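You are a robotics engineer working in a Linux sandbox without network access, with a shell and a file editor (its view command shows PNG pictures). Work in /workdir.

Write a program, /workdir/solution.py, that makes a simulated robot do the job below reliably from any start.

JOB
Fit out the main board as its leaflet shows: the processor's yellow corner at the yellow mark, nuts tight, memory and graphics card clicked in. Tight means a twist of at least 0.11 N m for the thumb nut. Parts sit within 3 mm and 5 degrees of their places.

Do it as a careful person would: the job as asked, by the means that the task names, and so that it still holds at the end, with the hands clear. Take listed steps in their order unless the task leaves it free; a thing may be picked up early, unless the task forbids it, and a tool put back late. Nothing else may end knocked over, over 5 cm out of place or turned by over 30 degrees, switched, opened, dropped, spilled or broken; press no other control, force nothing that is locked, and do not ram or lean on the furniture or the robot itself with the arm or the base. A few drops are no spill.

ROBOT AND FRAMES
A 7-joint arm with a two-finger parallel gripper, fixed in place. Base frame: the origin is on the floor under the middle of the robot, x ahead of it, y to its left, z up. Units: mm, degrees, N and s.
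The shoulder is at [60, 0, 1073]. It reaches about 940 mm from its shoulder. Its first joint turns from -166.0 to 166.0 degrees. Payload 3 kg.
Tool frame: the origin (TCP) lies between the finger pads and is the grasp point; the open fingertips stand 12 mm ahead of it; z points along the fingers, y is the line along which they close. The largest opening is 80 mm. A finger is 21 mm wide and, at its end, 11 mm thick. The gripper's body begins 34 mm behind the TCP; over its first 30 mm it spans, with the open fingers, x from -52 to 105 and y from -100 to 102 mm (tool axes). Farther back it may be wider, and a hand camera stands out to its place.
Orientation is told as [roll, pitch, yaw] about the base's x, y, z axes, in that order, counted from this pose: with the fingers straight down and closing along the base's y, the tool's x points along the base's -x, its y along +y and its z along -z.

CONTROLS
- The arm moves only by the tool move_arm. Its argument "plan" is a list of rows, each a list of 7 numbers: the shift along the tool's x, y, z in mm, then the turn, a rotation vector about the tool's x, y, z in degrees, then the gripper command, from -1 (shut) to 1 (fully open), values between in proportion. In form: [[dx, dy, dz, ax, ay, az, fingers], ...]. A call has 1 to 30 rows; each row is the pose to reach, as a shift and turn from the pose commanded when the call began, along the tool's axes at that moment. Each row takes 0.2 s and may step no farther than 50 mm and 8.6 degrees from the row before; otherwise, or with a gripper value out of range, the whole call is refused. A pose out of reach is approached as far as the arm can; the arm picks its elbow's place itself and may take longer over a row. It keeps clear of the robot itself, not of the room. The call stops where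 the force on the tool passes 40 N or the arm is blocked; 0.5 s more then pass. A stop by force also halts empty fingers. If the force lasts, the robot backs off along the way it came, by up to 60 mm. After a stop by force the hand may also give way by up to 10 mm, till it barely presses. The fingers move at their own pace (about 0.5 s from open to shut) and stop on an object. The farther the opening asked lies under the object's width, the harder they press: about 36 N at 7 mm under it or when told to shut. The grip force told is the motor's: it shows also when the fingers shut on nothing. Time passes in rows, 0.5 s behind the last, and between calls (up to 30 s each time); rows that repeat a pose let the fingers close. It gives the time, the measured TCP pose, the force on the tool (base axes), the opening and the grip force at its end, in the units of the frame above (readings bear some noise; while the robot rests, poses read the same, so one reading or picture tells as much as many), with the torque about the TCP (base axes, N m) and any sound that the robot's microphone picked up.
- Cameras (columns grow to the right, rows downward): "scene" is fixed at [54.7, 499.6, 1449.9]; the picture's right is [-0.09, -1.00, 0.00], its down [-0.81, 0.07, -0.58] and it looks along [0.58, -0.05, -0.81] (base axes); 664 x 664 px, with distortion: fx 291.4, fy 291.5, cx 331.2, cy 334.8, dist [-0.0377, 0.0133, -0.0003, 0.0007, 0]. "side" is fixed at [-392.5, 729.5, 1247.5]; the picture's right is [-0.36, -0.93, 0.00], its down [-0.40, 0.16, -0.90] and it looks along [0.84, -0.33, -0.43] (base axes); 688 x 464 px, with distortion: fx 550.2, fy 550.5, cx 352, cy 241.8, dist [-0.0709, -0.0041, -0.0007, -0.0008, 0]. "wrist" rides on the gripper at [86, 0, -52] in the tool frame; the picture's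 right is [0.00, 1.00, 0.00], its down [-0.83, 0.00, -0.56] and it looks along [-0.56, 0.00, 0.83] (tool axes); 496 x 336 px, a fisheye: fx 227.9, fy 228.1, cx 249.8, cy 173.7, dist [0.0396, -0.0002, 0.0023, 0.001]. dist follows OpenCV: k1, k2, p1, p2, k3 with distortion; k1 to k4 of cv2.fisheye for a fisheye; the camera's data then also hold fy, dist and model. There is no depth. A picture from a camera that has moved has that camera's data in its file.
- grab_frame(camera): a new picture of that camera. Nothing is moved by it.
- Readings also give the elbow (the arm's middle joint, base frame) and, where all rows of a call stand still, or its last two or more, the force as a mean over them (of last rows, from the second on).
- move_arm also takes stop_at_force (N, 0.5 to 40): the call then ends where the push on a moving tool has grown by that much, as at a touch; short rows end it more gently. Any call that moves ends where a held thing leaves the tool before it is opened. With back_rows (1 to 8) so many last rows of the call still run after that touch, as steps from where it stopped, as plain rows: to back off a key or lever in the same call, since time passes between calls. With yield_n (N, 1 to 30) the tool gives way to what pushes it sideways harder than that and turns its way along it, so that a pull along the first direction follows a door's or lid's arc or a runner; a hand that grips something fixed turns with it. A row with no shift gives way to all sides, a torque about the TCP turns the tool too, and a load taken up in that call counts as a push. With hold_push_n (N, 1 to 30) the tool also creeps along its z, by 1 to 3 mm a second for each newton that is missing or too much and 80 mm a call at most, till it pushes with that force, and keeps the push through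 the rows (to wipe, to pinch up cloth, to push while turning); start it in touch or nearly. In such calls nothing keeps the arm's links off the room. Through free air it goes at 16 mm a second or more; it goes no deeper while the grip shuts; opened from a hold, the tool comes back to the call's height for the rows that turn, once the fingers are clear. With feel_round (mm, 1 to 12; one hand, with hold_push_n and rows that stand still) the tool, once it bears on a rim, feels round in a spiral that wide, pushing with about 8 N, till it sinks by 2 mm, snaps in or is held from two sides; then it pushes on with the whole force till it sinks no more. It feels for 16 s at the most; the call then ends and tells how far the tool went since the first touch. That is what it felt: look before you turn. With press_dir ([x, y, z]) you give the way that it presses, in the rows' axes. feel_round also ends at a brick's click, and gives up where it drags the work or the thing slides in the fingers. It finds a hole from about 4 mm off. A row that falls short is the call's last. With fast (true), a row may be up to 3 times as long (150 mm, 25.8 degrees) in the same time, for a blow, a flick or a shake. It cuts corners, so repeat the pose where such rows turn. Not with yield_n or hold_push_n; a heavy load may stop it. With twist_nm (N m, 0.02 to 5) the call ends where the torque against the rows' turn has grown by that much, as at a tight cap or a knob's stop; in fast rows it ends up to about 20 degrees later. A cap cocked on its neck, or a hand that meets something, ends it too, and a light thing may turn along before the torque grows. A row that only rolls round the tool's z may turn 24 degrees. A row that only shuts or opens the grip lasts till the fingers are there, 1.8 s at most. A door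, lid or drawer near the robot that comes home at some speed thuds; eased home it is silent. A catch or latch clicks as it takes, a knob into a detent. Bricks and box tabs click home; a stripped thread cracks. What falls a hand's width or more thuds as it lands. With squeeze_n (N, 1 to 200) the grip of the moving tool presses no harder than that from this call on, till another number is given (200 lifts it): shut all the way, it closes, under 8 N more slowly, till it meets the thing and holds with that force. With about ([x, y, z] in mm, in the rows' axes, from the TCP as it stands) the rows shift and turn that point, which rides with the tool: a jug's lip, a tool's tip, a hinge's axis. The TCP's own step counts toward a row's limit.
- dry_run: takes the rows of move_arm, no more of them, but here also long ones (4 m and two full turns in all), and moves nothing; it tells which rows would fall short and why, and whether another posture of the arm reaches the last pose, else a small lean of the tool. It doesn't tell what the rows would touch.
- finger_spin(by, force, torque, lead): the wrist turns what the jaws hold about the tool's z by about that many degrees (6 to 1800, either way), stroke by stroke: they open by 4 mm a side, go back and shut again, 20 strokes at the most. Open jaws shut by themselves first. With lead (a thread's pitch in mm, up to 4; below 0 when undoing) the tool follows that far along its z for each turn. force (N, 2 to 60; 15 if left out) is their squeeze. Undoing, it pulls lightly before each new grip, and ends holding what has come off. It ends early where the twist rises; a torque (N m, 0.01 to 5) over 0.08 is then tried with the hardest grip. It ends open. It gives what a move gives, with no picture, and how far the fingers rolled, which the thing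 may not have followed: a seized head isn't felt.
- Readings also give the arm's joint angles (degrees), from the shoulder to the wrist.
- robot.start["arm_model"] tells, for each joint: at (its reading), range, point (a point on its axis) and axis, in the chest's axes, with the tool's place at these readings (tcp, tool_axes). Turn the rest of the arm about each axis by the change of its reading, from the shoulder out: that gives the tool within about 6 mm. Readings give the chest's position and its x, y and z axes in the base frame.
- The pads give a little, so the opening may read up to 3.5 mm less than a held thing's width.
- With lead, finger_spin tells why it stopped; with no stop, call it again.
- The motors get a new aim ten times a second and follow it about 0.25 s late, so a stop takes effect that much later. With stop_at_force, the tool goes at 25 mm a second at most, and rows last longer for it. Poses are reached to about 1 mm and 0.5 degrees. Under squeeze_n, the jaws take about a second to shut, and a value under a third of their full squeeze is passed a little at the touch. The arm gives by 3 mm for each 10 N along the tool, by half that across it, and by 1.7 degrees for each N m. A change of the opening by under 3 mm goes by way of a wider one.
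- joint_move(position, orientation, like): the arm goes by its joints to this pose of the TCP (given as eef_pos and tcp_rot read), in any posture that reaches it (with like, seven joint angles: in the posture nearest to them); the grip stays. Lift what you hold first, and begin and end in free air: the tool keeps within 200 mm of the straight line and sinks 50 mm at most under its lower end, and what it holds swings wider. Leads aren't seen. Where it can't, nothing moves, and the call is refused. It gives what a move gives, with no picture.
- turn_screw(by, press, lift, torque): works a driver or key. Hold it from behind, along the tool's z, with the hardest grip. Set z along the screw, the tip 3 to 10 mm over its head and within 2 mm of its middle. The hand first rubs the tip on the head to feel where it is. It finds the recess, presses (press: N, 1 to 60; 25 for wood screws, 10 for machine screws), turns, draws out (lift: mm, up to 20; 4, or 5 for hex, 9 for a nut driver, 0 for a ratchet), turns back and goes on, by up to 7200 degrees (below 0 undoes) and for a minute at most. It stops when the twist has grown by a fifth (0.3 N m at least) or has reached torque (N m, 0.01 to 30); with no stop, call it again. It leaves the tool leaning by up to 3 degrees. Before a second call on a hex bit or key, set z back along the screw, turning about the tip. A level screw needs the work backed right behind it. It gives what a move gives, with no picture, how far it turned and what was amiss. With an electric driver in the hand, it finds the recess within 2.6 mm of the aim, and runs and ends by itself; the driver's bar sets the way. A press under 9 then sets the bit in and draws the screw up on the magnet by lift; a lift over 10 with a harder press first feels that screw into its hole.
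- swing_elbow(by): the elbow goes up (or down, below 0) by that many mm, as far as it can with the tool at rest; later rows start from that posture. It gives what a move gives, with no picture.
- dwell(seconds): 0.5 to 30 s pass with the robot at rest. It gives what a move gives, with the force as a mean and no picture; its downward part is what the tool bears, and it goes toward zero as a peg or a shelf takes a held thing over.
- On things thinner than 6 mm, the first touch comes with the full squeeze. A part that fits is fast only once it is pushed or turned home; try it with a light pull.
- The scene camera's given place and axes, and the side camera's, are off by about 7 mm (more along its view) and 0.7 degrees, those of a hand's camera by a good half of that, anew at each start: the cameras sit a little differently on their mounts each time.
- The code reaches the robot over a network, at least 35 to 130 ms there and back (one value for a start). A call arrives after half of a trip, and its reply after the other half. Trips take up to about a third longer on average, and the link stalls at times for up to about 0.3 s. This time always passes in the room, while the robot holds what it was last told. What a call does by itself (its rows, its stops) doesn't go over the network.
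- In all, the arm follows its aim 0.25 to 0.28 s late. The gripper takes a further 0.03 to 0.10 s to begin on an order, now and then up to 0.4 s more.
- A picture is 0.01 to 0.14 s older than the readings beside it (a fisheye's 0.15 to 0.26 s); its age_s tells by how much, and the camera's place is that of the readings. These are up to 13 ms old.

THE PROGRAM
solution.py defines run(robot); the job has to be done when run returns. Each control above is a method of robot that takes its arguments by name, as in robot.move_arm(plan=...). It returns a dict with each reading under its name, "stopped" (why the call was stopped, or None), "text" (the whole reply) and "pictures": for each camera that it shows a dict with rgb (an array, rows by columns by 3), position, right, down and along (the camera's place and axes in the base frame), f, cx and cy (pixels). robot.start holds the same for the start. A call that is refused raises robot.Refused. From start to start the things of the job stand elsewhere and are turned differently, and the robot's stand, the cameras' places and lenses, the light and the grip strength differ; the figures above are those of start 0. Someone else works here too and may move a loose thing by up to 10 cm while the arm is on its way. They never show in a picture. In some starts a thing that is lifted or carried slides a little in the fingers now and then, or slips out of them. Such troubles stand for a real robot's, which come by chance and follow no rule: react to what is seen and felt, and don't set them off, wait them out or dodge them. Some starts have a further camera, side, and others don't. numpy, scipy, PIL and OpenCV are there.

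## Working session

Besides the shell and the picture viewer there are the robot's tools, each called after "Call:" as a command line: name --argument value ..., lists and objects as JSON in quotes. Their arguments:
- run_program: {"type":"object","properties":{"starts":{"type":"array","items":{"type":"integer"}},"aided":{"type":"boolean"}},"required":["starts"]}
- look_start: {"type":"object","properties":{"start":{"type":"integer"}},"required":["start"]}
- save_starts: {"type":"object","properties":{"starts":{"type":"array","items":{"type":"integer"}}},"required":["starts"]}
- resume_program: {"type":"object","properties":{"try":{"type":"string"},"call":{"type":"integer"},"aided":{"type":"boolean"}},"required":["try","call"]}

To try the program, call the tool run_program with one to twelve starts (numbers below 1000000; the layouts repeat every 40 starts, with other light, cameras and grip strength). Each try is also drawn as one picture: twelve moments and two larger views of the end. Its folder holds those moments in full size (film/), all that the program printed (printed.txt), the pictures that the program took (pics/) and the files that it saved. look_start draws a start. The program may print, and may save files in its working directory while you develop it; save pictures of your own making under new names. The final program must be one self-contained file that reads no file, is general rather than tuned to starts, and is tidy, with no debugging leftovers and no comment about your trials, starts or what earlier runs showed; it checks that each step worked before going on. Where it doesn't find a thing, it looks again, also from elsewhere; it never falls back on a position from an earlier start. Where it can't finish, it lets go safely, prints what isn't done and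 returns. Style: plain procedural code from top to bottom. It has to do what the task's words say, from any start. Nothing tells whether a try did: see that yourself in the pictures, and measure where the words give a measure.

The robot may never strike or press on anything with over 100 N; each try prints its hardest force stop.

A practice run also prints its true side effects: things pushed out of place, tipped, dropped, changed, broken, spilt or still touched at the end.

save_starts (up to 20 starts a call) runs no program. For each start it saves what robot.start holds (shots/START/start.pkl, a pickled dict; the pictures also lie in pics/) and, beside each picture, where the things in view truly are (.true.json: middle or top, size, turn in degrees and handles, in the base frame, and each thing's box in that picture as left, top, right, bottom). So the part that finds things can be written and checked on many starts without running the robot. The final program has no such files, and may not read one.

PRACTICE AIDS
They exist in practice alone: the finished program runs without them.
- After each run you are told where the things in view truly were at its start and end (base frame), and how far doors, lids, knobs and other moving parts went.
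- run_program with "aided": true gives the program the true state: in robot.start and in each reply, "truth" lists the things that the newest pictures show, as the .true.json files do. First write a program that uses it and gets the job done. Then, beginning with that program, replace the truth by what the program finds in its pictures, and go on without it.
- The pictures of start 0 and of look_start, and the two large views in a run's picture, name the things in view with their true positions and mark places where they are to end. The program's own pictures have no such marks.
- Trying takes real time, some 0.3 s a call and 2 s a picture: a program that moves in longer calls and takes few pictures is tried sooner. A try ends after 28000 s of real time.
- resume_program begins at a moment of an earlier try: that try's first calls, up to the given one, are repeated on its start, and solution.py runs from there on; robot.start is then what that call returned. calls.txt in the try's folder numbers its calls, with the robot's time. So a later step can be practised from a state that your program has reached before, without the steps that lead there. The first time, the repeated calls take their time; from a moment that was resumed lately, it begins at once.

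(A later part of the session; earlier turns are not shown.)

```bash
cd /workdir && ls && wc -l src/*.py && cat build.sh && cat dev/tail_common.py
```

```text
__pycache__
build.sh
dev
pics
runs
shots
solution.py
src
start0
tab.py
   60 src/10_geometry.py
  311 src/20_vision.py
  174 src/30_models.py
   78 src/35_room.py
  194 src/40_motion.py
  246 src/50_find.py
  364 src/60_handle.py
   89 src/65_drag.py
   87 src/67_card.py
  250 src/70_fit.py
 1853 total
#!/bin/bash
# build.sh [tail files...]
cd /workdir; cat src/*.py "$@" > solution.py; python3 -m py_compile solution.py


# ======== development hooks
import pickle, time, traceback, glob, os
np.set_printoptions(suppress=True, precision=2, linewidth=200)
_print = print
_out = open("log.txt", "w", buffering=1)
def debug(*a, **k): _print(*a, file=_out)
def print(*a, **k):
    debug(*a)
    if str(a[0] if a else "").startswith(("Stopped", "Not ", "END")): _print(*a)
LOG = {"views": [], "marks": {}, "calls": 0}
_snap = snap
def snap():
    v = _snap()
    import inspect
    v["tag"] = "/".join(f.function for f in inspect.stack()[1:5][::-1]); v["n"] = len(LOG["views"]); v["time"] = state["reply"]["time"]
    LOG["views"].append(dict(v, image=None, mount=state["mount"], board=state.get("board"), holder=state.get("holder"), held=dict(state["held"]) if state["held"] else None, fitted=list(state["fitted"])))
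    print("  #%d t=%.0f"%(v["n"],v["time"]))
    return v
class Counted:
    def __init__(s, r): s.r = r; s.start = r.start; s.Refused = r.Refused
    def __getattr__(s, n):
        f = getattr(s.r, n)
        def g(*a, **k):
            LOG["calls"] += 1
            t = time.time(); r = f(*a, **k); c = LOG.setdefault("real", {}).setdefault(n, [0, 0]); c[0] += 1; c[1] += time.time() - t
            if r.get("stopped") and "changed by as much" not in r["stopped"] and "twist" not in r["stopped"]:
                import inspect
                print("   STOP", "/".join(f.function for f in inspect.stack()[1:6][::-1]), r["stopped"], r.get("stops so far"), "t", r.get("time"), r["contact_force"], r["eef_pos"])
            if r.get("heard"): print("   heard", r["heard"], "t", r.get("time"))
            return r
        return g
def plain(): return {k: v for k, v in state.items() if k not in ("robot",)}
def mark(name):
    import copy
    LOG["marks"][name] = (LOG["calls"], copy.deepcopy({k: (v if k != "reply" else {a: b for a, b in v.items() if a != "pictures"}) for k, v in plain().items()}))
    print("MARK", name, "call", LOG["calls"], "t", state["reply"]["time"])
def restore(robot, run, name):
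    L = pickle.load(open(glob.glob(f"/workdir/runs/{run}*/log.pkl")[0], "rb"))
    LOG["calls"], s = L["marks"][name]
    state.update(s); state["robot"] = Counted(robot)
def dump():
    LOG["state"] = {k: v for k, v in plain().items() if k != "reply"}
    pickle.dump(LOG, open("log.pkl", "wb"))
def P(T):
    return "(%.2f %.2f %.2f | yaw %.2f tilt %.2f)" % (*T[:3, 3], yaw_of(T), tilt_of(T))
def D(T): return "(%.2f %.2f %.2f | %.2f %.2f %.2f)" % (*T[:3, 3], *turn_of(T))
def brief(t=""):
    r = state["reply"]
    skip = ('stopped','text','time','eef_pos','tcp_rot','contact_force','mean force','moment','width','gripper_force','joint angles','elbow','chest position','chest axes','pictures','truth','stopped in row',"joints allow a turn about the tool's z of",'stops so far','arm_model')
    print(t, "t", r["time"], "F", r.get("mean force", r["contact_force"]), "M", r["moment"], "w", r["width"], r["gripper_force"], "|", (r["stopped"] or "")[:60], {k: str(v)[:200] for k, v in r.items() if k not in skip and not k.startswith('stopped')} or "")
def truth(name):
    out = {}
    for cam in ("scene", "side"):
        for t in state["robot"].grab_frame(camera=cam)["truth"]:
            if t["name"] == name: out[tuple(t["centre"])] = shift(*t["centre"]) @ spin(z=t["yaw"])
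    return list(out.values())
_run = run
def trial(robot): _run(Counted(robot))
T0 = time.time()
def run(robot):
    try: trial(robot)
    except Exception: traceback.print_exc(file=_out); _print("EXC", traceback.format_exc()[-300:])
    finally:
        print("END real %.0f cpu %.0f" % (time.time() - T0, time.process_time()), {k: (v[0], round(v[1])) for k, v in LOG.get("real", {}).items()}, "fitted", len(state.get("fitted", []))); dump()
```

```bash
cd /workdir && cat src/10_geometry.py src/20_vision.py
```

```text
import cv2
import numpy as np
from scipy.spatial.transform import Rotation

UP = np.array([0.0, 0.0, 1.0])
DOWNWARD = np.diag([-1.0, 1.0, -1.0, 1.0])  # the tool with tcp_rot = [0, 0, 0]


# ---------------------------------------------------------------- frames (4 x 4 matrices, mm and degrees)

def frame(at=(0, 0, 0), turn=(0, 0, 0)):
    """A frame from a place and a rotation vector."""
    result = np.eye(4)
    result[:3, :3] = Rotation.from_rotvec(np.array(turn, float), degrees=True).as_matrix()
    result[:3, 3] = at
    return result


def shift(x=0.0, y=0.0, z=0.0):
    return frame((x, y, z))


def spin(x=0.0, y=0.0, z=0.0):
    return frame(turn=(x, y, z))


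def inverse(pose):
    return np.linalg.inv(pose)


def carry(pose, points):
    """Points given in a frame, told in the frame's parent."""
    return np.asarray(points, float) @ pose[:3, :3].T + pose[:3, 3]


def turn_of(pose):
    return Rotation.from_matrix(pose[:3, :3]).as_rotvec(degrees=True)


def yaw_of(pose):
    return np.degrees(np.arctan2(-pose[0, 1], pose[1, 1]))


def tilt_of(pose):
    return np.degrees(np.arccos(np.clip(pose[2, 2], -1, 1)))


def wrap(angle):
    return (angle + 180.0) % 360.0 - 180.0


def unit(vectors):
    vectors = np.asarray(vectors, float)
    return vectors / np.maximum(np.linalg.norm(vectors, axis=-1, keepdims=True), 1e-9)


def gap(first, second):
    """Distance and angle between two frames."""
    step = inverse(first) @ second
    return np.linalg.norm(step[:3, 3]), np.linalg.norm(turn_of(step))


# ---------------------------------------------------------------- pictures

GAMMA = 2.2


def make_view(picture, tool=None, width=80.0):
    """A picture with its lens and its frame; a wrist picture also keeps the tool's frame and the opening."""
    told = np.eye(4)
    told[:3, :3] = Rotation.from_matrix(np.array([picture[k] for k in ("right", "down", "along")]).T).as_matrix()
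    told[:3, 3] = picture["position"]
    image = cv2.GaussianBlur(np.asarray(picture["rgb"], np.float32) ** GAMMA, (0, 0), 0.5) ** (1 / GAMMA)
    return {"image": image, "told": told, "tool": tool, "width": width,
            "focus": np.array([picture["f"], picture.get("fy", picture["f"])]),
            "middle": np.array([picture["cx"], picture["cy"]]),
            "dist": np.array(picture.get("dist", np.zeros(5)), float), "fisheye": picture.get("model") == "fisheye"}


def by_hue(view):
    """The view by its yellowness alone; in it, brass looks the same in light and shade."""
    image = view["image"]
    yellow = image[..., :2].min(2)
    return dict(view, image=130 * np.dstack([yellow, yellow, image[..., 2]]) / (image.mean(2, keepdims=True) + 15))


def camera_of(view):
    return view["told"] if view["tool"] is None else view["tool"] @ state["mount"]


def to_pixels(view, local):
    """Pixels of points given in the camera's frame."""
    k = view["dist"]
    if view["fisheye"]:
        radius = np.maximum(np.hypot(local[..., 0], local[..., 1]), 1e-9)
        angle = np.arctan2(radius, local[..., 2])
        a2 = angle ** 2
        flat = local[..., :2] * (angle * (1 + a2 * (k[0] + a2 * (k[1] + a2 * (k[2] + a2 * k[3])))) / radius)[..., None]
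    else:
        x, y = np.moveaxis(local[..., :2] / np.maximum(local[..., 2:], 1e-3), -1, 0)
        r2 = np.minimum(x * x + y * y, 4.0)
        gain = 1 + r2 * (k[0] + r2 * (k[1] + r2 * k[4]))
        flat = np.stack([x * gain + 2 * k[2] * x * y + k[3] * (r2 + 2 * x * x),
                         y * gain + 2 * k[3] * x * y + k[2] * (r2 + 2 * y * y)], -1)
    return flat * view["focus"] + view["middle"]


def project(view, points):
    return to_pixels(view, carry(inverse(camera_of(view)), points))


def colours_at(view, pixels):
    flat = pixels.reshape(-1, 2).astype(np.float32)
    padded = np.resize(flat, (len(flat) // 1000 + 1, 1000, 2))
    colours = cv2.remap(view["image"], padded, None, cv2.INTER_LINEAR, borderMode=cv2.BORDER_REPLICATE)
    return colours.reshape(-1, 3)[:len(flat)].reshape(*pixels.shape[:-1], 3)


def hidden_by(eye, points, boxes):
    """Which points lie behind one of the boxes (low and high corners), seen from the eye."""
    rays = points - eye
    rays = np.where(np.abs(rays) < 1e-9, 1e-9, rays)
    hidden = np.zeros(points.shape[:-1], bool)
    for low, high in boxes:
        near, far = (np.array(low) - eye) / rays, (np.array(high) - eye) / rays
        enter, leave = np.minimum(near, far).max(-1), np.maximum(near, far).min(-1)
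        hidden |= (enter < leave) & (enter < 1) & (leave > 0)
    return hidden


def finger_boxes(width, margin=0.0):
    """The fingers in the tool frame, at this opening."""
    boxes = []
    for inner, outer, top, tip in ((0, 12, -11, 12), (4, 20, -22, -8), (10, 27, -36, -18)):
        for side in (-1, 1):
            low, high = sorted((side * (width / 2 + inner), side * (width / 2 + outer)))
            boxes.append((np.array([-10.5, low, top]) - margin, np.array([10.5, high, tip]) + margin))
    return boxes


def in_sight(view, points):
    """Which points fall inside the picture and are neither behind the hand nor behind the view's screens."""
    camera = camera_of(view)
    local = carry(inverse(camera), points)
    pixels = to_pixels(view, local)
    size = np.array(view["image"].shape[1::-1])
    seen = (local[..., 2] > 5) & (pixels > 3).all(-1) & (pixels < size - 4).all(-1)
    if view["tool"] is not None:
        to_tool = inverse(view["tool"])
        seen &= np.linalg.norm(pixels - view["middle"], axis=-1) < 0.49 * size[0]
        boxes = finger_boxes(view["width"], 1.5) + [((-26, -102, -105), (26, 102, -32))]
        seen &= ~hidden_by(carry(to_tool, camera[:3, 3]), carry(to_tool, points), boxes)
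    for pose, boxes in view.get("screens", ()):
        seen &= ~hidden_by(carry(inverse(pose), camera[:3, 3]), carry(inverse(pose), points), boxes)
    return seen


# ---------------------------------------------------------------- outlines, and fitting them to pictures
# An outline is a table with a row for each edge point: its place, the edge's direction, the direction
# into the face, the face's normal, and the mix of red, green and blue that is higher inside than outside.

def edge(start, end, normal, mix, step=2.0, margin=0.8):
    """A straight edge with its face on the left, seen against the normal."""
    start, end = np.array(start, float), np.array(end, float)
    length = np.linalg.norm(end - start)
    along = (end - start) / length
    count = max(1, round((length - 2 * margin) / step))
    places = start + np.outer(margin + (np.arange(count) + 0.5) / count * (length - 2 * margin), along)
    return np.c_[places, np.tile(np.r_[along, np.cross(normal, along), normal, mix], (count, 1))]


def chain(corners, z, mix, steps, margin=0.8):
    """Edges of a level face, from corner to corner counterclockwise."""
    return np.vstack([edge((*a, z), (*b, z), UP, mix, step, margin) for a, b, step in zip(corners, corners[1:], steps)])


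def polygon(corners, z, mix, step=2.0):
    return chain([*corners, corners[0]], z, mix, [step] * len(corners))


def rectangle(x0, x1, y0, y1, z, mix, step=2.0):
    return polygon([(x0, y0), (x1, y0), (x1, y1), (x0, y1)], z, mix, step)


def disc(x, y, z, radius, mix, count=12):
    angle = np.arange(count) * 2 * np.pi / count
    out = np.c_[np.cos(angle), np.sin(angle), np.zeros(count)]
    return np.c_[out * radius + (x, y, z), np.cross(UP, out), -out, np.tile(np.r_[UP, mix], (count, 1))]


def box_contour(eye, low, high, mix, step=3.0):
    """The edges that bound a box as the eye sees it."""
    low, high = np.array(low, float), np.array(high, float)
    middle, half, axes = (low + high) / 2, (high - low) / 2, np.eye(3)
    rows = []
    for normal in (*axes, *-axes):
        for side in (*axes, *-axes):
            if normal @ side == 0 and (eye - middle) @ normal > half @ abs(normal) \
                    and (eye - middle) @ side <= half @ abs(side):
                along = np.cross(normal, side)
                part = edge(middle + half * (normal + side - along), middle + half * (normal + side + along),
                            normal, mix, step)
                sight = unit(eye - part[:, :3])
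                part[:, 6:9], part[:, 9:12] = unit(np.cross(sight, along)), sight
                rows.append(part)
    return np.vstack(rows)


def drum_contour(eye, radius, bottom, top, mix, count=16):
    """The edges that bound an upright cylinder as the eye sees it."""
    rims = [disc(0, 0, z, radius, mix, count) for z in (bottom, top)]
    facing = ((rims[0][:, :2] - eye[:2]) * rims[0][:, 6:8]).sum(1) > 0
    rows = [rims[0][facing != (eye[2] < bottom)], rims[1][facing != (eye[2] > top)]]
    if not facing.any():
        rows = [rims[int(eye[2] > top)]]
    else:
        swing = np.degrees(np.arccos(min(radius / np.hypot(*eye[:2]), 1)))
        for side in (-1, 1):
            out = carry(spin(z=side * swing), unit(eye * (1, 1, 0)))
            rows.append(edge(radius * out + bottom * UP, radius * out + top * UP, np.cross(out, UP), mix))
            rows[-1][:, 6:9] = -out
    rows = np.vstack(rows)
    rows[:, 9:12] = unit(eye - rows[:, :3])
    inward = unit(np.cross(rows[:, 9:12], rows[:, 3:6]))
    rows[:, 6:9] = inward * np.sign((inward * ((bottom + top) / 2 * UP - rows[:, :3])).sum(1, keepdims=True))
    return rows


def behind_drum(eye, points, radius, bottom, top):
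    """Which points have an upright cylinder on their line of sight, before or behind them."""
    line = points[:, None] + np.linspace(-40, 40, 161)[:, None] * unit(eye - points)[:, None]
    return ((np.hypot(line[..., 0], line[..., 1]) < radius) & (line[..., 2] > bottom) & (line[..., 2] < top)).any(1)


def placed(pose, outline):
    """An outline moved by a frame."""
    turned = (outline[:, 3:12].reshape(-1, 3, 3) @ pose[:3, :3].T).reshape(-1, 9)
    return np.c_[carry(pose, outline[:, :3]), turned, outline[:, 12:]]


def half_light(view, pixels, along, across):
    """Edge pixels moved across their edges to where the light is half the one side's and half the other's."""
    for _ in range(2):
        line = pixels[:, None] + np.linspace(-2.2, 2.2, 9)[:, None] * across[:, None]
        light = sum(colours_at(view, line + k * along[:, None]) ** GAMMA for k in (-0.7, 0.7))
        light -= light[:, :1]
        blend = np.clip((light * light[:, -1:]).sum(2) / ((light[:, -1:] ** 2).sum(2) + 1), 0, 1)
        pixels = pixels + np.clip(2.2 - 0.55 * (blend.sum(1, keepdims=True) - 0.5), -0.8, 0.8) * across
    return pixels


def match_edges(view, outline, pose, reach):
    """For each edge point in sight: the nearest fitting edge in the picture, within reach pixels."""
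    eye = carry(inverse(pose), camera_of(view)[:3, 3])
    rows = outline(eye) if callable(outline) else outline
    rows = rows[(unit(eye - rows[:, :3]) * rows[:, 9:12]).sum(1) > 0.12]
    rows = rows[in_sight(view, carry(pose, rows[:, :3]))]
    pixels, ahead, inside = (project(view, carry(pose, rows[:, :3] + d))
                             for d in (0, 0.2 * rows[:, 3:6], 0.2 * rows[:, 6:9]))
    along = unit(ahead - pixels)
    across = along[:, ::-1] * (1, -1)
    across *= np.sign((across * (inside - pixels)).sum(1, keepdims=True))
    steps = np.arange(-reach - 1, reach + 1.01, 0.5)
    line = pixels[:, None] + steps[:, None] * across[:, None]
    colours = sum(colours_at(view, line + k * along[:, None]) for k in (-0.7, 0.7)) / 2
    level = (colours * rows[:, None, 12:15]).sum(2)
    rise = level[:, 3:] - level[:, :-3]
    steps = (steps[3:] + steps[:-3]) / 2
    left, peak, right = rise[:, :-2], rise[:, 1:-1], rise[:, 2:]
    merit = np.where((peak >= left) & (peak > right), peak, 0) * np.exp(-0.5 * (steps[1:-1] / reach) ** 2)
    best = np.arange(len(rows)), merit.argmax(1)
    left, peak, right = left[best], peak[best], right[best]
    offset = steps[1:-1][best[1]] + 0.25 * (right - left) / np.maximum(2 * peak - left - right, 1e-3)
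    weight = np.clip((peak / (colours.mean((1, 2)) + 30) - 0.025) / 0.08, 0, 1) * (merit[best] > 0)
    goal = half_light(view.get("plain", view), pixels + np.clip(offset, -reach, reach)[:, None] * across, along, across)
    return {"rows": rows, "across": across, "goal": goal, "weight": weight}


def misses(views, matches, pose, mount):
    """How many pixels each edge point lies off its match."""
    return np.concatenate([
        ((to_pixels(view, carry(inverse(view["tool"] @ mount) @ pose, match["rows"][:, :3])) - match["goal"])
         * match["across"]).sum(1) for view, match in zip(views, matches)])


def fit(outline, guess, views, slack, reaches=(6, 4, 3, 2, 2), mount_slack=(0,) * 6, axes=None):
    """Moves the outline from the guess till it lies on the wrist pictures' edges.

    slack tells how far the guess may be off along and about the axes; mount_slack does so for the camera's
    mount, which is then corrected too. Returns the pose and the share of the edge points that were found.
    """
    pivot = shift(*guess[:3, 3]) if axes is None else axes
    spread = np.array([*slack, *mount_slack], float)
    free = np.flatnonzero(spread)
    values, mount = np.zeros(12), state["mount"]

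    def frames(v):
        return pivot @ frame(v[:3], v[3:6]) @ inverse(pivot) @ guess, mount @ frame(v[6:9], v[9:])

    for reach in reaches:
        matches = [match_edges(view, outline, frames(values)[0], reach) for view in views]
        weight = np.concatenate([match["weight"] for match in matches])
        if len(weight) < 6:
            return guess, 0.0
        miss = misses(views, matches, *frames(values))
        slope = np.array([misses(views, matches, *frames(values + 0.01 * np.eye(12)[i])) - miss
                          for i in free]).T / 0.01
        step, prior = np.zeros(len(free)), 1 / spread[free] ** 2
        for scale in reach * np.array([0.6, 0.4, 0.25, 0.2, 0.2]):
            trust = weight / (1 + ((miss + slope @ step) / scale) ** 2) ** 2
            step = -np.linalg.solve(slope.T @ (slope * trust[:, None]) + np.diag(prior),
                                    slope.T @ (trust * miss) + prior * values[free])
        values[free] += step
        pose, state["mount"] = frames(values)
    return pose, float(np.mean(weight * np.exp(-0.5 * ((miss + slope @ step) / 0.7) ** 2)))


def search(outline, middle, span, step, turns, view, probe, keep=5):
    """Of the turns on a level grid round a place: the poses at which the outline best parts inside from outside."""
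    offsets = np.arange(-span, span + 0.01, step)
    places = np.array([(x, y, 0) for x in offsets for y in offsets]) + middle
    camera, merits, drawn_for = camera_of(view), [], np.zeros(3)
    for turn in turns:
        eye = carry(inverse(turn), camera[:3, 3] - middle)
        if unit(eye) @ unit(drawn_for) < 0.985:
            rows, drawn_for = outline(eye) if callable(outline) else outline, eye
            rows = rows[np.linspace(0, len(rows) - 1, min(len(rows), 110)).astype(int)]
        probes = carry(turn, rows[:, :3] + probe * np.array([1, -1])[:, None, None] * rows[:, 6:9])
        local = (probes @ camera[:3, :3])[:, None] + carry(inverse(camera), places)[:, None]
        inside, outside = colours_at(view, to_pixels(view, local.astype(np.float32)))
        contrast = ((inside - outside) * rows[:, 12:15]).sum(2) / ((inside + outside).mean(2) / 2 + 30)
        merits.append(np.clip(contrast / 0.2, -0.5, 1).mean(1))
    chosen = []
    for index in np.argsort(-np.concatenate(merits))[:300]:
        pose = shift(*places[index % len(places)]) @ turns[index // len(places)]
        if len(chosen) < keep and all(np.greater(gap(pose, other), (2.5 * probe, 12)).any() for other in chosen):
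            chosen.append(pose)
    return chosen


def yawed(yaws, pose=np.eye(4)):
    return [spin(z=yaw) @ pose for yaw in yaws]


def best_fit(outline, guesses, views, slack, **options):
    return max((fit(outline, guess, views, slack, **options) for guess in guesses), key=lambda found: found[1])


def plan_picture(view, middle, span, step):
    """The level plane round a place as the view shows it: the grid's points and their colours, black if unseen."""
    offsets = np.arange(-span, span + 0.01, step)
    points = np.stack([*np.meshgrid(offsets, offsets, indexing="ij"), np.zeros((len(offsets),) * 2)], -1) + middle
    return points, colours_at(view, project(view, points)) * in_sight(view, points)[..., None]


def tint(colours, mix):
    """How strongly the colours hold a mix, whatever their brightness."""
    return colours @ np.array(mix, np.float32) / (colours.mean(-1) + 15)


def patches(view, middle, span, mix, least, size, count=3):
    """Middles of the patches, about size mm wide, whose tint passes the least; the plainest first."""
    step = max(size / 12, span / 200)
    points, colours = plan_picture(view, middle, span, step)
    mask = np.clip((tint(colours, mix) - least) / 0.1 + 0.5, 0, 1).astype(np.float32)
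    inner, outer = (cv2.GaussianBlur(mask, (0, 0), k * size / step, borderType=cv2.BORDER_CONSTANT) for k in (0.33, 0.8))
    fill, found = inner - 0.8 * outer, []
    while len(found) < count and fill.max() > 0.08:
        found.append(points[np.unravel_index(fill.argmax(), fill.shape)])
        fill[np.linalg.norm(points - found[-1], axis=-1) < size] = 0
    return found
```

```bash
cd /workdir && cat src/30_models.py src/35_room.py src/40_motion.py
```

```text
# ---------------------------------------------------------------- the things' shapes (mm)

BRIGHT, DARK = (0.4, 0.3, 0.3), (-0.4, -0.3, -0.3)
NOT_GREEN, GREEN = (1, 0, 0), (-0.7, 1, -0.3)
YELLOW, RED, BLUE, PINK = (0.6, 0.4, -1), (1, -0.7, -0.3), (-1, 0.3, 0.7), (0.9, -1.5, 0.6)
GOLD, BRASS, SILVER = (0.35, 0.2, -1), (0.08, 0.92, -1), (-0.2, 0.4, 0.8)

TABLE_Z = 740.0


def block_of(x, y, half_x, half_y, bottom, top):
    """A box as its low and high corners."""
    return np.array([x - half_x, y - half_y, bottom], float), np.array([x + half_x, y + half_y, top], float)


# Main board: origin in the middle of its green face, x toward the port block, y toward the graphics slot.
BOARD_Z = TABLE_Z + 27.4
STUDS = [(-39, -63), (39, 15), (39, -63), (-39, 15)]
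SLOTS_X = (-69, 69)
LOOKALIKES = {"memory stick": [(x, -92.4, 11) for x in SLOTS_X],  # the red latches; the yellow mark and the gold rings
              "processor": [(-28.5, -52.6, 0), *[(x, y, 2) for x in (-96, 96) for y in (-96, 96)]]}


def board_outline():
    guide = np.vstack([edge((23.55, 12, 5.9), (23.55, 23.55, 5.9), UP, NOT_GREEN),
                       edge((23.55, 23.55, 5.9), (12, 23.55, 5.9), UP, NOT_GREEN),
                       edge((20.3, 20.3, 5.9), (20.3, 12, 5.9), UP, BRIGHT),
                       edge((12, 20.3, 5.9), (20.3, 20.3, 5.9), UP, BRIGHT)])
    return np.vstack([
        polygon([(-35.1, -49.5), (-25.3, -58.9), (-25.3, -49.5)], 0.2, YELLOW),
        disc(0, 36, 3.9, 9.6, NOT_GREEN, 24),
        rectangle(-36.9, 60.9, 61.4, 70.5, 10.45, NOT_GREEN, 4),
        rectangle(-50, 50, -89.35, -86.75, 10.8, BRIGHT, 8),
        *[placed(shift(0, -24) @ spin(z=yaw), guide) for yaw in (0, 90, 180, 270)],
        *[disc(x, -80.9, 5.45, 2.5, BRIGHT, 6) for x in range(-27, 28, 9)],
        *[disc(x, y, 10.75, 5.3, NOT_GREEN) for x, y in STUDS],
        *[disc(x, y, 1.75, 2.3, YELLOW, 6) for x in (-96, 96) for y in (-96, 96)],
        *[rectangle(x - 4.3, x + 4.3, -96.85, -87.95, 13.1, RED) for x in SLOTS_X],
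        *[rectangle(x - 4.3, x + 4.3, 39.9, 48.85, 13.1, NOT_GREEN) for x in SLOTS_X]])


BOARD = board_outline()
BOARD_BOXES = [block_of(0, 0, 112.5, 112.5, -27, -0.5), block_of(95.5, -29, 8.5, 59, 0, 19.5),
               block_of(-94.5, -42.5, 5.5, 26.5, 0, 12), block_of(0, -92.5, 50, 5.5, 0, 10),
               block_of(10, 91, 60, 5.5, 0, 11.7), block_of(12, 66, 48, 4, 0, 9.5),
               block_of(0, -81, 30, 3, 0, 5.5), block_of(0, 36, 8, 8, 0, 4), block_of(0, -24, 20, 20, 0, 3),
               *[block_of(x, y - 24, 4, 4, 0, 6) for x in (-20, 20) for y in (-20, 20)],
               *[block_of(x, -24, 4, 72, 0, 8) for x in SLOTS_X],
               *[block_of(x, y, 4.3, 4.5, 0, 13) for x in SLOTS_X for y in (-92.4, 44.4)],
               *[block_of(x, y, half, half, 0, top) for x, y in STUDS for half, top in ((4.5, 11), (1.5, 23))]]

# Parts holder: origin in the middle of its pink face, y away from the robot.
HOLDER_Z = TABLE_Z + 9
HOLDER = np.vstack([placed(spin(z=yaw), edge((15 - half, -other, 0), (half - 15, -other, 0), UP, PINK, 6))
                    for yaw, half, other in ((0, 122.4, 160), (90, 160, 122.4), (180, 122.4, 160), (270, 160, 122.4))])
PEDESTAL = (59.3, -120.3)
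HOLDER_BOXES = [block_of(0, 0, 122.5, 160, -9, 0), block_of(*PEDESTAL, 15, 15, 0, 9), block_of(45, 0, 20, 20, 0, 6),
                *[block_of(x, -128, 2, 2, 0, 8) for x in (7, -30, -67, -104)],
                *[block_of(x, y, 10.5, 8.5, 0, 15) for x in (-97.5, -47.5) for y in (-51, 39)],
                *[block_of(x, y, 10, 4, 0, 30) for x in (-52, 50) for y in (94, 141)], block_of(0, 121.5, 72, 11.5, 0, 11)]
CARD_HOME = (1, 117.8, 56.4)


# The parts have their origins in their middles, and their axes as they lie on the board.

def processor_outline(eye):
    return np.vstack([polygon([(-18.2, -18.2), (-3.3, -18.2), (-18.2, -3.3)], 2.6, YELLOW, 1.5),
                      rectangle(-19.3, 19.3, -19.3, 19.3, 2.0, SILVER, 3)])


def cooler_outline(eye):
    arm = np.vstack([disc(55.2, 0, -6.55, 2.65, DARK, 8), np.roll(disc(55.2, 0, -6.55, 7.45, SILVER, 14), 3, 0)[:7],
                     edge((38, -7.45, -6.55), (55, -7.45, -6.55), UP, SILVER, 3),
                     edge((55, 7.45, -6.55), (38, 7.45, -6.55), UP, SILVER, 3)])
    arms = np.vstack([placed(spin(z=yaw), arm) for yaw in (45, 135, 225, 315)])
    side = np.vstack([edge((22.05, -16, 9.5), (22.05, 16, 9.5), UP, BLUE, 4), disc(17.5, 17.5, 9.9, 1.7, NOT_GREEN, 6)])
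    return np.vstack([arms[~hidden_by(eye, arms[:, :3], [block_of(0, 0, 25, 25, -6, 9)])],
                      *[placed(spin(z=yaw), side) for yaw in (0, 90, 180, 270)],
                      *[disc(x, 0, 12.3, 8.15, NOT_GREEN, 20) for x in (-10.5, 10.5)],
                      *[disc(x, 0, 12.3, 2.65, DARK, 8) for x in (-10.5, 10.5)]])


def nut_outline(eye):
    head, neck = drum_contour(eye, 7.9, 1.1, 13, GOLD, 24), drum_contour(eye, 5.05, -12.8, 1.1, GOLD)
    return np.vstack([head[~behind_drum(eye, head[:, :3], 5.5, -13, -1)],
                      neck[~behind_drum(eye, neck[:, :3], 8.5, 0.5, 13)]])


def stick_face(side):
    """A frame in a memory stick: x along it, y toward its top, z out of the face on that side."""
    return spin(y=90 * side) @ spin(z=90 * side)


def memory_outline(eye):
    side = 1 if eye[0] > 0 else -1
    cap = box_contour(eye, (-3.48, -61.1, 15.2), (3.48, -42.1, 20.5), RED, 1.2)
    cap[cap[:, 2] < 15.3, 0] = 3.48 * side
    if abs(unit(eye)[0]) < 0.62:
        return np.vstack([cap, chain([(3.47, -42), (3.47, 61.1), (-3.47, 61.1), (-3.47, -42)], 20.5, SILVER, (4, 1, 4))])
    bar = box_contour(eye, (-3.48, -42, 15.2), (3.48, 61.1, 20.5), SILVER, 6)
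    face = np.vstack([chain([(-61.2, 9), (-61.2, -13.6), (61.2, -13.6), (61.2, 9)], 3.4, BRIGHT, (4, 7, 4)),
                      chain([(-66.2, -16.5), (-66.2, -20.1), (66.2, -20.1), (66.2, -16.5)], 0.65, GOLD, (2, 7, 2))])
    return np.vstack([cap[::2], bar[bar[:, 2] > 17], placed(stick_face(side), face)])


def card_outline(eye):
    stripes = [polygon([(x, -30), (x + 5.5, -30), (x + 25.55, 33.1), (x + 20.05, 33.1)], 0, BLUE, 7)
               for x in (-71.3, -61.35, -51.4)]
    plate = np.vstack([*stripes, rectangle(-84.15, 79.9, -43, 45.95, 0, BRIGHT, 10)])
    rows = [placed(shift(y=-18.4) @ spin(x=90), plate)]
    for x, top, left, right in ((-66.3, 5.1, -5.2, 1.7), (-59.6, 5.1, 1.7, -2), (-47.1, 5.7, 2.8, -3.5),
                                (-37.85, 5.7, 3.1, -4.5), (-18.6, 5.7, 3.1, 2.5)):  # the stems of the maker's name
        rows += [chain([(x + 1.1, right), (x + 1.1, top), (x - 1.1, top), (x - 1.1, left)], 50.05, BRIGHT, (2, 2, 2), 0.4),
                 chain([(x - 1.1, -5.2), (x + 1.1, -5.2)], 50.05, BRIGHT, (2,))]
    rim = chain([(80, 15.35), (-84.1, 15.35), (-84.1, -15.35), (80, -15.35)], 46.8, DARK, (6.5, 4, 6.5))
    rim[:, 9:12] = unit(eye - rim[:, :3])
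    rim[:, 6:9] = unit(np.cross(rim[:, 9:12], rim[:, 3:6]))
    rim[:, :3] -= 3 * rim[:, 6:9]  # the cover's edges are rounded
    rows.append(rim[rim[:, 8] < 0.05])
    if eye[0] > 75:  # the bracket's top
        rows.append(chain([(84.7, 18.2), (83.25, 18.2), (83.25, -18.2), (84.7, -18.2)], 56.7, BRIGHT, (2, 2.5, 2), 0.4))
    if eye[0] > 88:  # its ports
        rows += [placed(shift(84.55) @ spin(y=90), rectangle(z, z + 16, -12.55, -6.3, 0, DARK, 4)) for z in (-32.5, -7.9)]
    return np.vstack(rows)


def tipped(angle, height, yaw_step):
    return [(frame(turn=angle * np.array(axis)), height, yaw_step) for axis in ((1, 0, 0), (-1, 0, 0), (0, 1, 0), (0, -1, 0))]


# For each part: its outline and boxes; the coloured spot that gives it away (place, mix, least tint, size);
# the ways it rests (turn, height of its middle, step between the yaws tried) and how far such a pose may be off;
# the ways it may lie after a fall; and the places that the holder has for it.
PARTS = {
    "processor": {
        "outline": processor_outline, "boxes": [block_of(0, 0, 20, 20, -2, 2)],
        "spot": ((-13.2, -13.2, 2.6), GOLD, 0.14, 10), "rests": [(spin(), 7, 6)], "slack": (5, 5, 5, 1, 1, 5),
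        "falls": [(spin(), 16, 6), *tipped(18, 9, 6)], "homes": [(*PEDESTAL, 11)]},
    "water block": {
        "outline": cooler_outline,
        "boxes": [block_of(0, 0, 25, 25, -12, 10),
                  *[block_of(x * k, y * k, 7, 7, -9, -7) for x in (-1, 1) for y in (-1, 1) for k in (30, 39)]],
        "spot": ((0, 0, 10), BLUE, 0.12, 44), "rests": [(spin(), 16, 6)], "slack": (6, 6, 6, 6, 6, 6),
        "falls": [(spin(), 30, 6), *tipped(18, 24, 6)], "homes": [(45, 0, 18)]},
    "thumb nut": {
        "outline": nut_outline, "boxes": [block_of(0, 0, 7, 7, 1, 13), block_of(0, 0, 4.5, 4.5, -13, 1)],
        "spot": ((0, 0, 3), BRASS, 0.42, 20),
        "rests": [(spin(), 13, 360), (spin(x=180), 13, 360), (spin(x=90), 8, 20)], "slack": (4, 4, 0.5, 0.5, 0.5, 10),
        "falls": [(spin(x=tilt), height, 20) for tilt, height in ((30, 14), (65, 12), (90, 16), (115, 11))], "homes": []},
    "memory stick": {
        "outline": memory_outline, "boxes": [block_of(0, 0, 3.3, 66.5, -20.5, 20.5)],
        "spot": ((0, -51.7, 18), PINK, 0.62, 14), "rests": [(spin(), 20.5, 2)], "slack": (4, 4, 0.7, 0.3, 0.3, 4),
        "falls": [(spin(), 32, 3), *[(spin(x=pitch) @ spin(y=side * tilt), height, 3) for side in (-1, 1)
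                                     for pitch, tilt, height in ((0, 90, 4), (0, 90, 19), (0, 60, 13), (0, 30, 20),
                                                                 (13, 85, 17), (-13, 85, 17))]],
        "homes": [(-47.5, -5, 20.5), (-97.5, -5, 20.5)]},
    "graphics card": {
        "outline": card_outline,
        "boxes": [block_of(0, 0, 85, 18.5, -45, 50), block_of(84, 0, 1, 18.5, 50, 57), block_of(0, -14, 45, 1, -56, -45)],
        "spot": ((-47, -18.5, 4), BLUE, 0.12, 34), "rests": [(spin(), 56, 4)], "slack": (8, 8, 2, 2, 1, 5),
        "falls": [(spin(x=-tilt), height, 4) for tilt, height in
                  ((0, 66), (-25, 57), (20, 51), (45, 46), (60, 39), (75, 30), (90, 18.5))],
        "homes": [CARD_HOME]},
}
FALLEN_SLACK = (8, 8, 8, 12, 12, 8)

# The leaflet's steps: each part and its place on the board.
STEPS = [("processor", shift(0, -24, 5.4)),
         ("water block", shift(0, -24, 19.4)),
         *[("thumb nut", shift(x, y, 25.9)) for x, y in STUDS],
         *[("memory stick", shift(x, -24, 22.9)) for x in SLOTS_X],
         ("graphics card", shift(12, 80, 58.5))]


# ---------------------------------------------------------------- keeping clear of things

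def box_points(boxes, step):
    """Points that fill the boxes."""
    grids = [np.meshgrid(*[np.linspace(a, b, int(np.ceil((b - a) / step)) + 1) for a, b in zip(low, high)])
             for low, high in boxes]
    return np.vstack([np.stack(grid, -1).reshape(-1, 3) for grid in grids])


HAND_BOXES = [block_of(0, 0, 26, 102, -46, -34), block_of(0, 0, 32, 102, -110, -46), block_of(0, 0, 50, 50, -220, -110),
              block_of(70, 0, 44, 15, -90, -42), block_of(-41, 0, 11, 15, -90, -44)]
HAND_POINTS = box_points(HAND_BOXES, 14)


def hand_points(opening):
    """Points of the hand in the tool frame."""
    return np.vstack([HAND_POINTS, box_points(finger_boxes(opening), 6)])


def moving_points():
    """Points of the hand as it is now, and of what it holds."""
    held, points = state["held"], hand_points(state["width"])
    return np.vstack([points, carry(held["pose"], box_points(PARTS[held["kind"]]["boxes"], 10))]) if held else points


def fitted_things():
    return [(state["board"] @ place, PARTS[kind]["boxes"]) for kind, place in state["fitted"]]


def loose_things(parts):
    return [(part["pose"], PARTS[part["kind"]]["boxes"]) for part in parts]


def obstacles(but=None):
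    """The known things as frames with their boxes."""
    things = [(np.eye(4), [block_of(0, 0, 2000, 2000, TABLE_Z - 200, TABLE_Z)])]
    things += [(state[name], boxes) for name, boxes in (("board", BOARD_BOXES), ("holder", HOLDER_BOXES)) if name in state]
    return things + loose_things(part for part in state["loose"] if part is not but) + fitted_things()


def clearance(points, things):
    """The least distance from the points to the things, up to 30 mm."""
    least = 30.0
    for pose, boxes in things:
        local = carry(inverse(pose), points)
        low, high = np.min([box[0] for box in boxes], 0) - least, np.max([box[1] for box in boxes], 0) + least
        local = local[((local > low) & (local < high)).all(1)]
        for low, high in boxes if len(local) else ():
            beyond = np.maximum(low - local, local - high)
            least = min(least, (np.linalg.norm(np.maximum(beyond, 0), axis=1) + np.minimum(beyond.max(1), 0)).min())
    return least


def room_along(poses, points, things):
    return clearance(np.vstack([carry(pose, points) for pose in poses]), things)


def lies_on(name, half_x, half_y, place):
    return (np.abs(carry(inverse(state[name]), place)[:2]) < (half_x, half_y)).all()


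def on_holder(place):
    return lies_on("holder", 122.5, 160, place)


def on_board(place):
    return lies_on("board", 112.5, 112.5, place)


def ground_under(place):
    """The height of the face that a thing at this place would rest on."""
    if on_board(place):
        return BOARD_Z
    spot = carry(inverse(state["holder"]), place)[:2]
    tops = [high[2] for low, high in HOLDER_BOXES[:3] if (spot > low[:2]).all() and (spot < high[:2]).all()]
    return HOLDER_Z + max(tops) if tops else TABLE_Z


# ---------------------------------------------------------------- moving the arm

SHOULDER = np.array([60.0, 0.0, 1073.0])
STRETCH = 704.0  # farthest place of the wrist from the shoulder that is used
CLEAR_Z = 830.0  # low things that the job does not use end under this height
CARRY_Z = 803.0  # and those next to the holder under this

state = {}


class Trouble(Exception):
    """A step did not work."""


def note(reply):
    """Keeps a reply's readings."""
    pose = np.eye(4)
    pose[:3, :3] = Rotation.from_euler("xyz", reply["tcp_rot"], degrees=True).as_matrix() @ DOWNWARD[:3, :3]
    pose[:3, 3] = reply["eef_pos"]
    state.update(reply=reply, tool=pose, width=reply["width"])
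    if "snap" in str(reply.get("heard")) or "click" in str(reply.get("heard")):
        state["clicked"] = True
    return reply


def begin(robot):
    note(robot.start)
    told = make_view(robot.start["pictures"]["wrist"])["told"]
    state.update(robot=robot, aim=state["tool"], opening=state["width"], mount=inverse(state["tool"]) @ told,
                 loose=[], fitted=[], met=[], empty=[], held=None, placed=None, surveyed=False, clicked=False)
    state["holder drawn"] = np.eye(4)


def send(poses, **options):
    """One call of move_arm through these poses. Tells whether it ran to its end."""
    steps = [inverse(state["aim"]) @ pose for pose in poses]
    fingers = float(np.clip(state["opening"] / 40 - 1, -1, 1))
    plan = [[*map(float, step[:3, 3]), *map(float, turn_of(step)), fingers] for step in steps]
    reply = note(state["robot"].move_arm(plan=plan, **options))
    ended = reply["stopped"] is None and "out of reach" not in reply["text"]
    state["aim"] = poses[-1] if ended else state["tool"]
    return ended


def bearing(place):
    """The direction from the shoulder to a place."""
    return np.degrees(np.arctan2(place[1] - SHOULDER[1], place[0] - SHOULDER[0]))


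def wrist_roll(pose):
    """The last joint's angle at a pose, about; of the two ways round, the one nearer the joint's middle."""
    return wrap(bearing(pose[:3, 3]) - yaw_of(pose) + 45) - 45


def wrist_bend(pose):
    """The last joint but one's angle at a pose, about."""
    flange = carry(pose, (0, 0, -207)) - SHOULDER
    lean = np.arctan2(pose[:3, 2] @ unit(flange * (1, 1, 0)), -pose[2, 2])
    out, up = np.hypot(*flange[:2]) - 88 * np.cos(lean), flange[2] - 88 * np.sin(lean)
    span, upper_arm, forearm = np.hypot(out, up), 326.6, 392.8
    fold = np.arccos(np.clip((forearm ** 2 + span ** 2 - upper_arm ** 2) / (2 * forearm * span), -1, 1))
    return 78 + np.degrees(np.arctan2(up, out) - fold - lean)


def overreach(pose):
    """By how much a tool pose lies beyond the arm's stretch; below 0 within it."""
    flange = carry(pose, (0, 0, -207)) - SHOULDER
    along = flange @ pose[:3, 2]
    return np.hypot(along, np.linalg.norm(flange - along * pose[:3, 2]) - 88) - STRETCH


def path(start, goal, step):
    """Poses on the straight way between two poses, rolling the way that the wrist allows."""
    roll = wrap(yaw_of(goal) - yaw_of(start))
    expected = state["reply"]["joint angles"][6] + wrap(bearing(goal[:3, 3]) - bearing(start[:3, 3])) - roll
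    if abs(roll) > 25:
        roll += 360 * round((expected - wrist_roll(goal)) / 360)
    lean = turn_of(inverse(spin(z=roll) @ start) @ goal)
    way = goal[:3, 3] - start[:3, 3]
    count = max(1, int(np.ceil(max(np.linalg.norm(way) / step, (abs(roll) + np.linalg.norm(lean)) / 8.3) - 0.01)))
    poses = []
    for share in np.arange(1, count + 1) / count:
        poses.append(spin(z=roll * share) @ start @ frame(turn=lean * share))
        poses[-1][:3, 3] = start[:3, 3] + way * share
    return poses


def follow(poses, **options):
    """Takes the tool through the poses. Tells whether it got to the last."""
    rows = [row for before, pose in zip([state["aim"], *poses], poses) for row in path(before, pose, 48)]
    return all(send(rows[first:first + 24], **options) for first in range(0, len(rows), 24))


def move(goal, step=45.0, rest=0, **options):
    return follow(path(state["aim"], goal, step) + [goal] * rest, **options)


def go(goal, **options):
    """A move through free air."""
    if not move(goal, **options):
        raise Trouble("the arm was stopped on its way")


def raised(pose, height):
    return shift(z=height) @ pose


def withdrawn(tool, distance):
    """The tool drawn back from a grip: upward, or along its fingers if one of them stands over the other."""
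    return tool @ shift(z=-distance) if abs(tool[2, 1]) > 0.2 else raised(tool, distance)


def at_height(pose, z):
    return raised(pose, z - pose[2, 3])


def within_reach(pose):
    """The pose, drawn level toward the shoulder as far as the arm's stretch asks."""
    while overreach(pose) > 0:
        pose = shift(*(2 * unit((SHOULDER - pose[:3, 3]) * (1, 1, 0)))) @ pose
    return pose


def too_low(pose, points):
    """By how much the hand, or what it carries between holder and board, is lower than is safe among unknown things."""
    floor = CLEAR_Z if state["surveyed"] else CLEAR_Z + 50
    lowest = carry(pose, points)[:, 2].min() + (CLEAR_Z - CARRY_Z if state["held"] else 0)
    return floor - min(lowest, carry(pose, HAND_POINTS)[:, 2].min())


def travel(goal, rest=2):
    """Up, across above the things on the way, and down to the goal."""
    start, points, things = state["aim"], moving_points(), obstacles()
    for rise in range(0, 200, 10):
        ends = [raised(pose, max(too_low(pose, points) + rise, 0)) for pose in (start, goal)]
        across = [within_reach(pose) for pose in path(*ends, 28)[:-1]] + ends[1:]
        if room_along(across, points, things) > 14:
            break
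    if not follow(path(start, ends[0], 30) + across + path(ends[1], goal, 30) + [goal] * rest):
        raise Trouble("the arm was stopped on its way")


def settle(goal, within=0.4):
    """Brings the tool exactly to a nearby pose: small strokes work the joints' friction off."""
    if gap(state["aim"], goal)[0] > 20 or gap(state["aim"], goal)[1] > 8:
        go(goal, step=20)
    for _ in range(5):
        if not send([raised(goal, 0.2 * (row % 2)) for row in range(7)]):
            raise Trouble("the arm was stopped on its way")
        error = state["tool"][:3, 3] - goal[:3, 3]
        turn_error = turn_of(inverse(goal) @ state["tool"])
        if np.linalg.norm(error * (1, 1, 0.6)) < within and np.linalg.norm(turn_error) < within:
            return
        state["aim"] = shift(*(0.6 * error)) @ state["aim"] @ frame(turn=0.6 * turn_error)


def downward():
    """The way down in the axes of the tool."""
    return list(map(float, -state["aim"][2, :3]))


def push_down(force, rows, **options):
    send([state["aim"]] * rows, hold_push_n=force, press_dir=downward(), **options)


def set_fingers(opening, squeeze=200):
    """Opens or shuts the fingers to so many mm."""
    state["opening"] = opening
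    send([state["aim"]] * 2, squeeze_n=squeeze)


def snap():
    """A wrist picture; the tool must have come to rest."""
    picture = state["robot"].grab_frame(camera="wrist")["pictures"]["wrist"]
    return make_view(picture, state["tool"], state["width"])


def viewpoint(target, distance, yaw, dip):
    """The tool pose at which the camera looks at a target along a yaw, dip degrees below level."""
    camera_dip = np.degrees(np.arcsin(state["mount"][2, 2]))
    pose = spin(z=yaw) @ spin(y=dip - camera_dip) @ DOWNWARD
    pose[:3, 3] = np.array(target) - carry(pose @ state["mount"], (0, 0, distance))
    return pose


def look(target, distance, yaw, dip):
    """Goes to a viewpoint, no lower than is safe, and takes a picture."""
    pose, points, things = within_reach(viewpoint(target, distance, yaw, dip)), moving_points(), obstacles()
    while too_low(pose, points) > 0 or clearance(carry(pose, points), things) < 15:
        pose = within_reach(raised(pose, 5))
    travel(pose)
    return snap()
```

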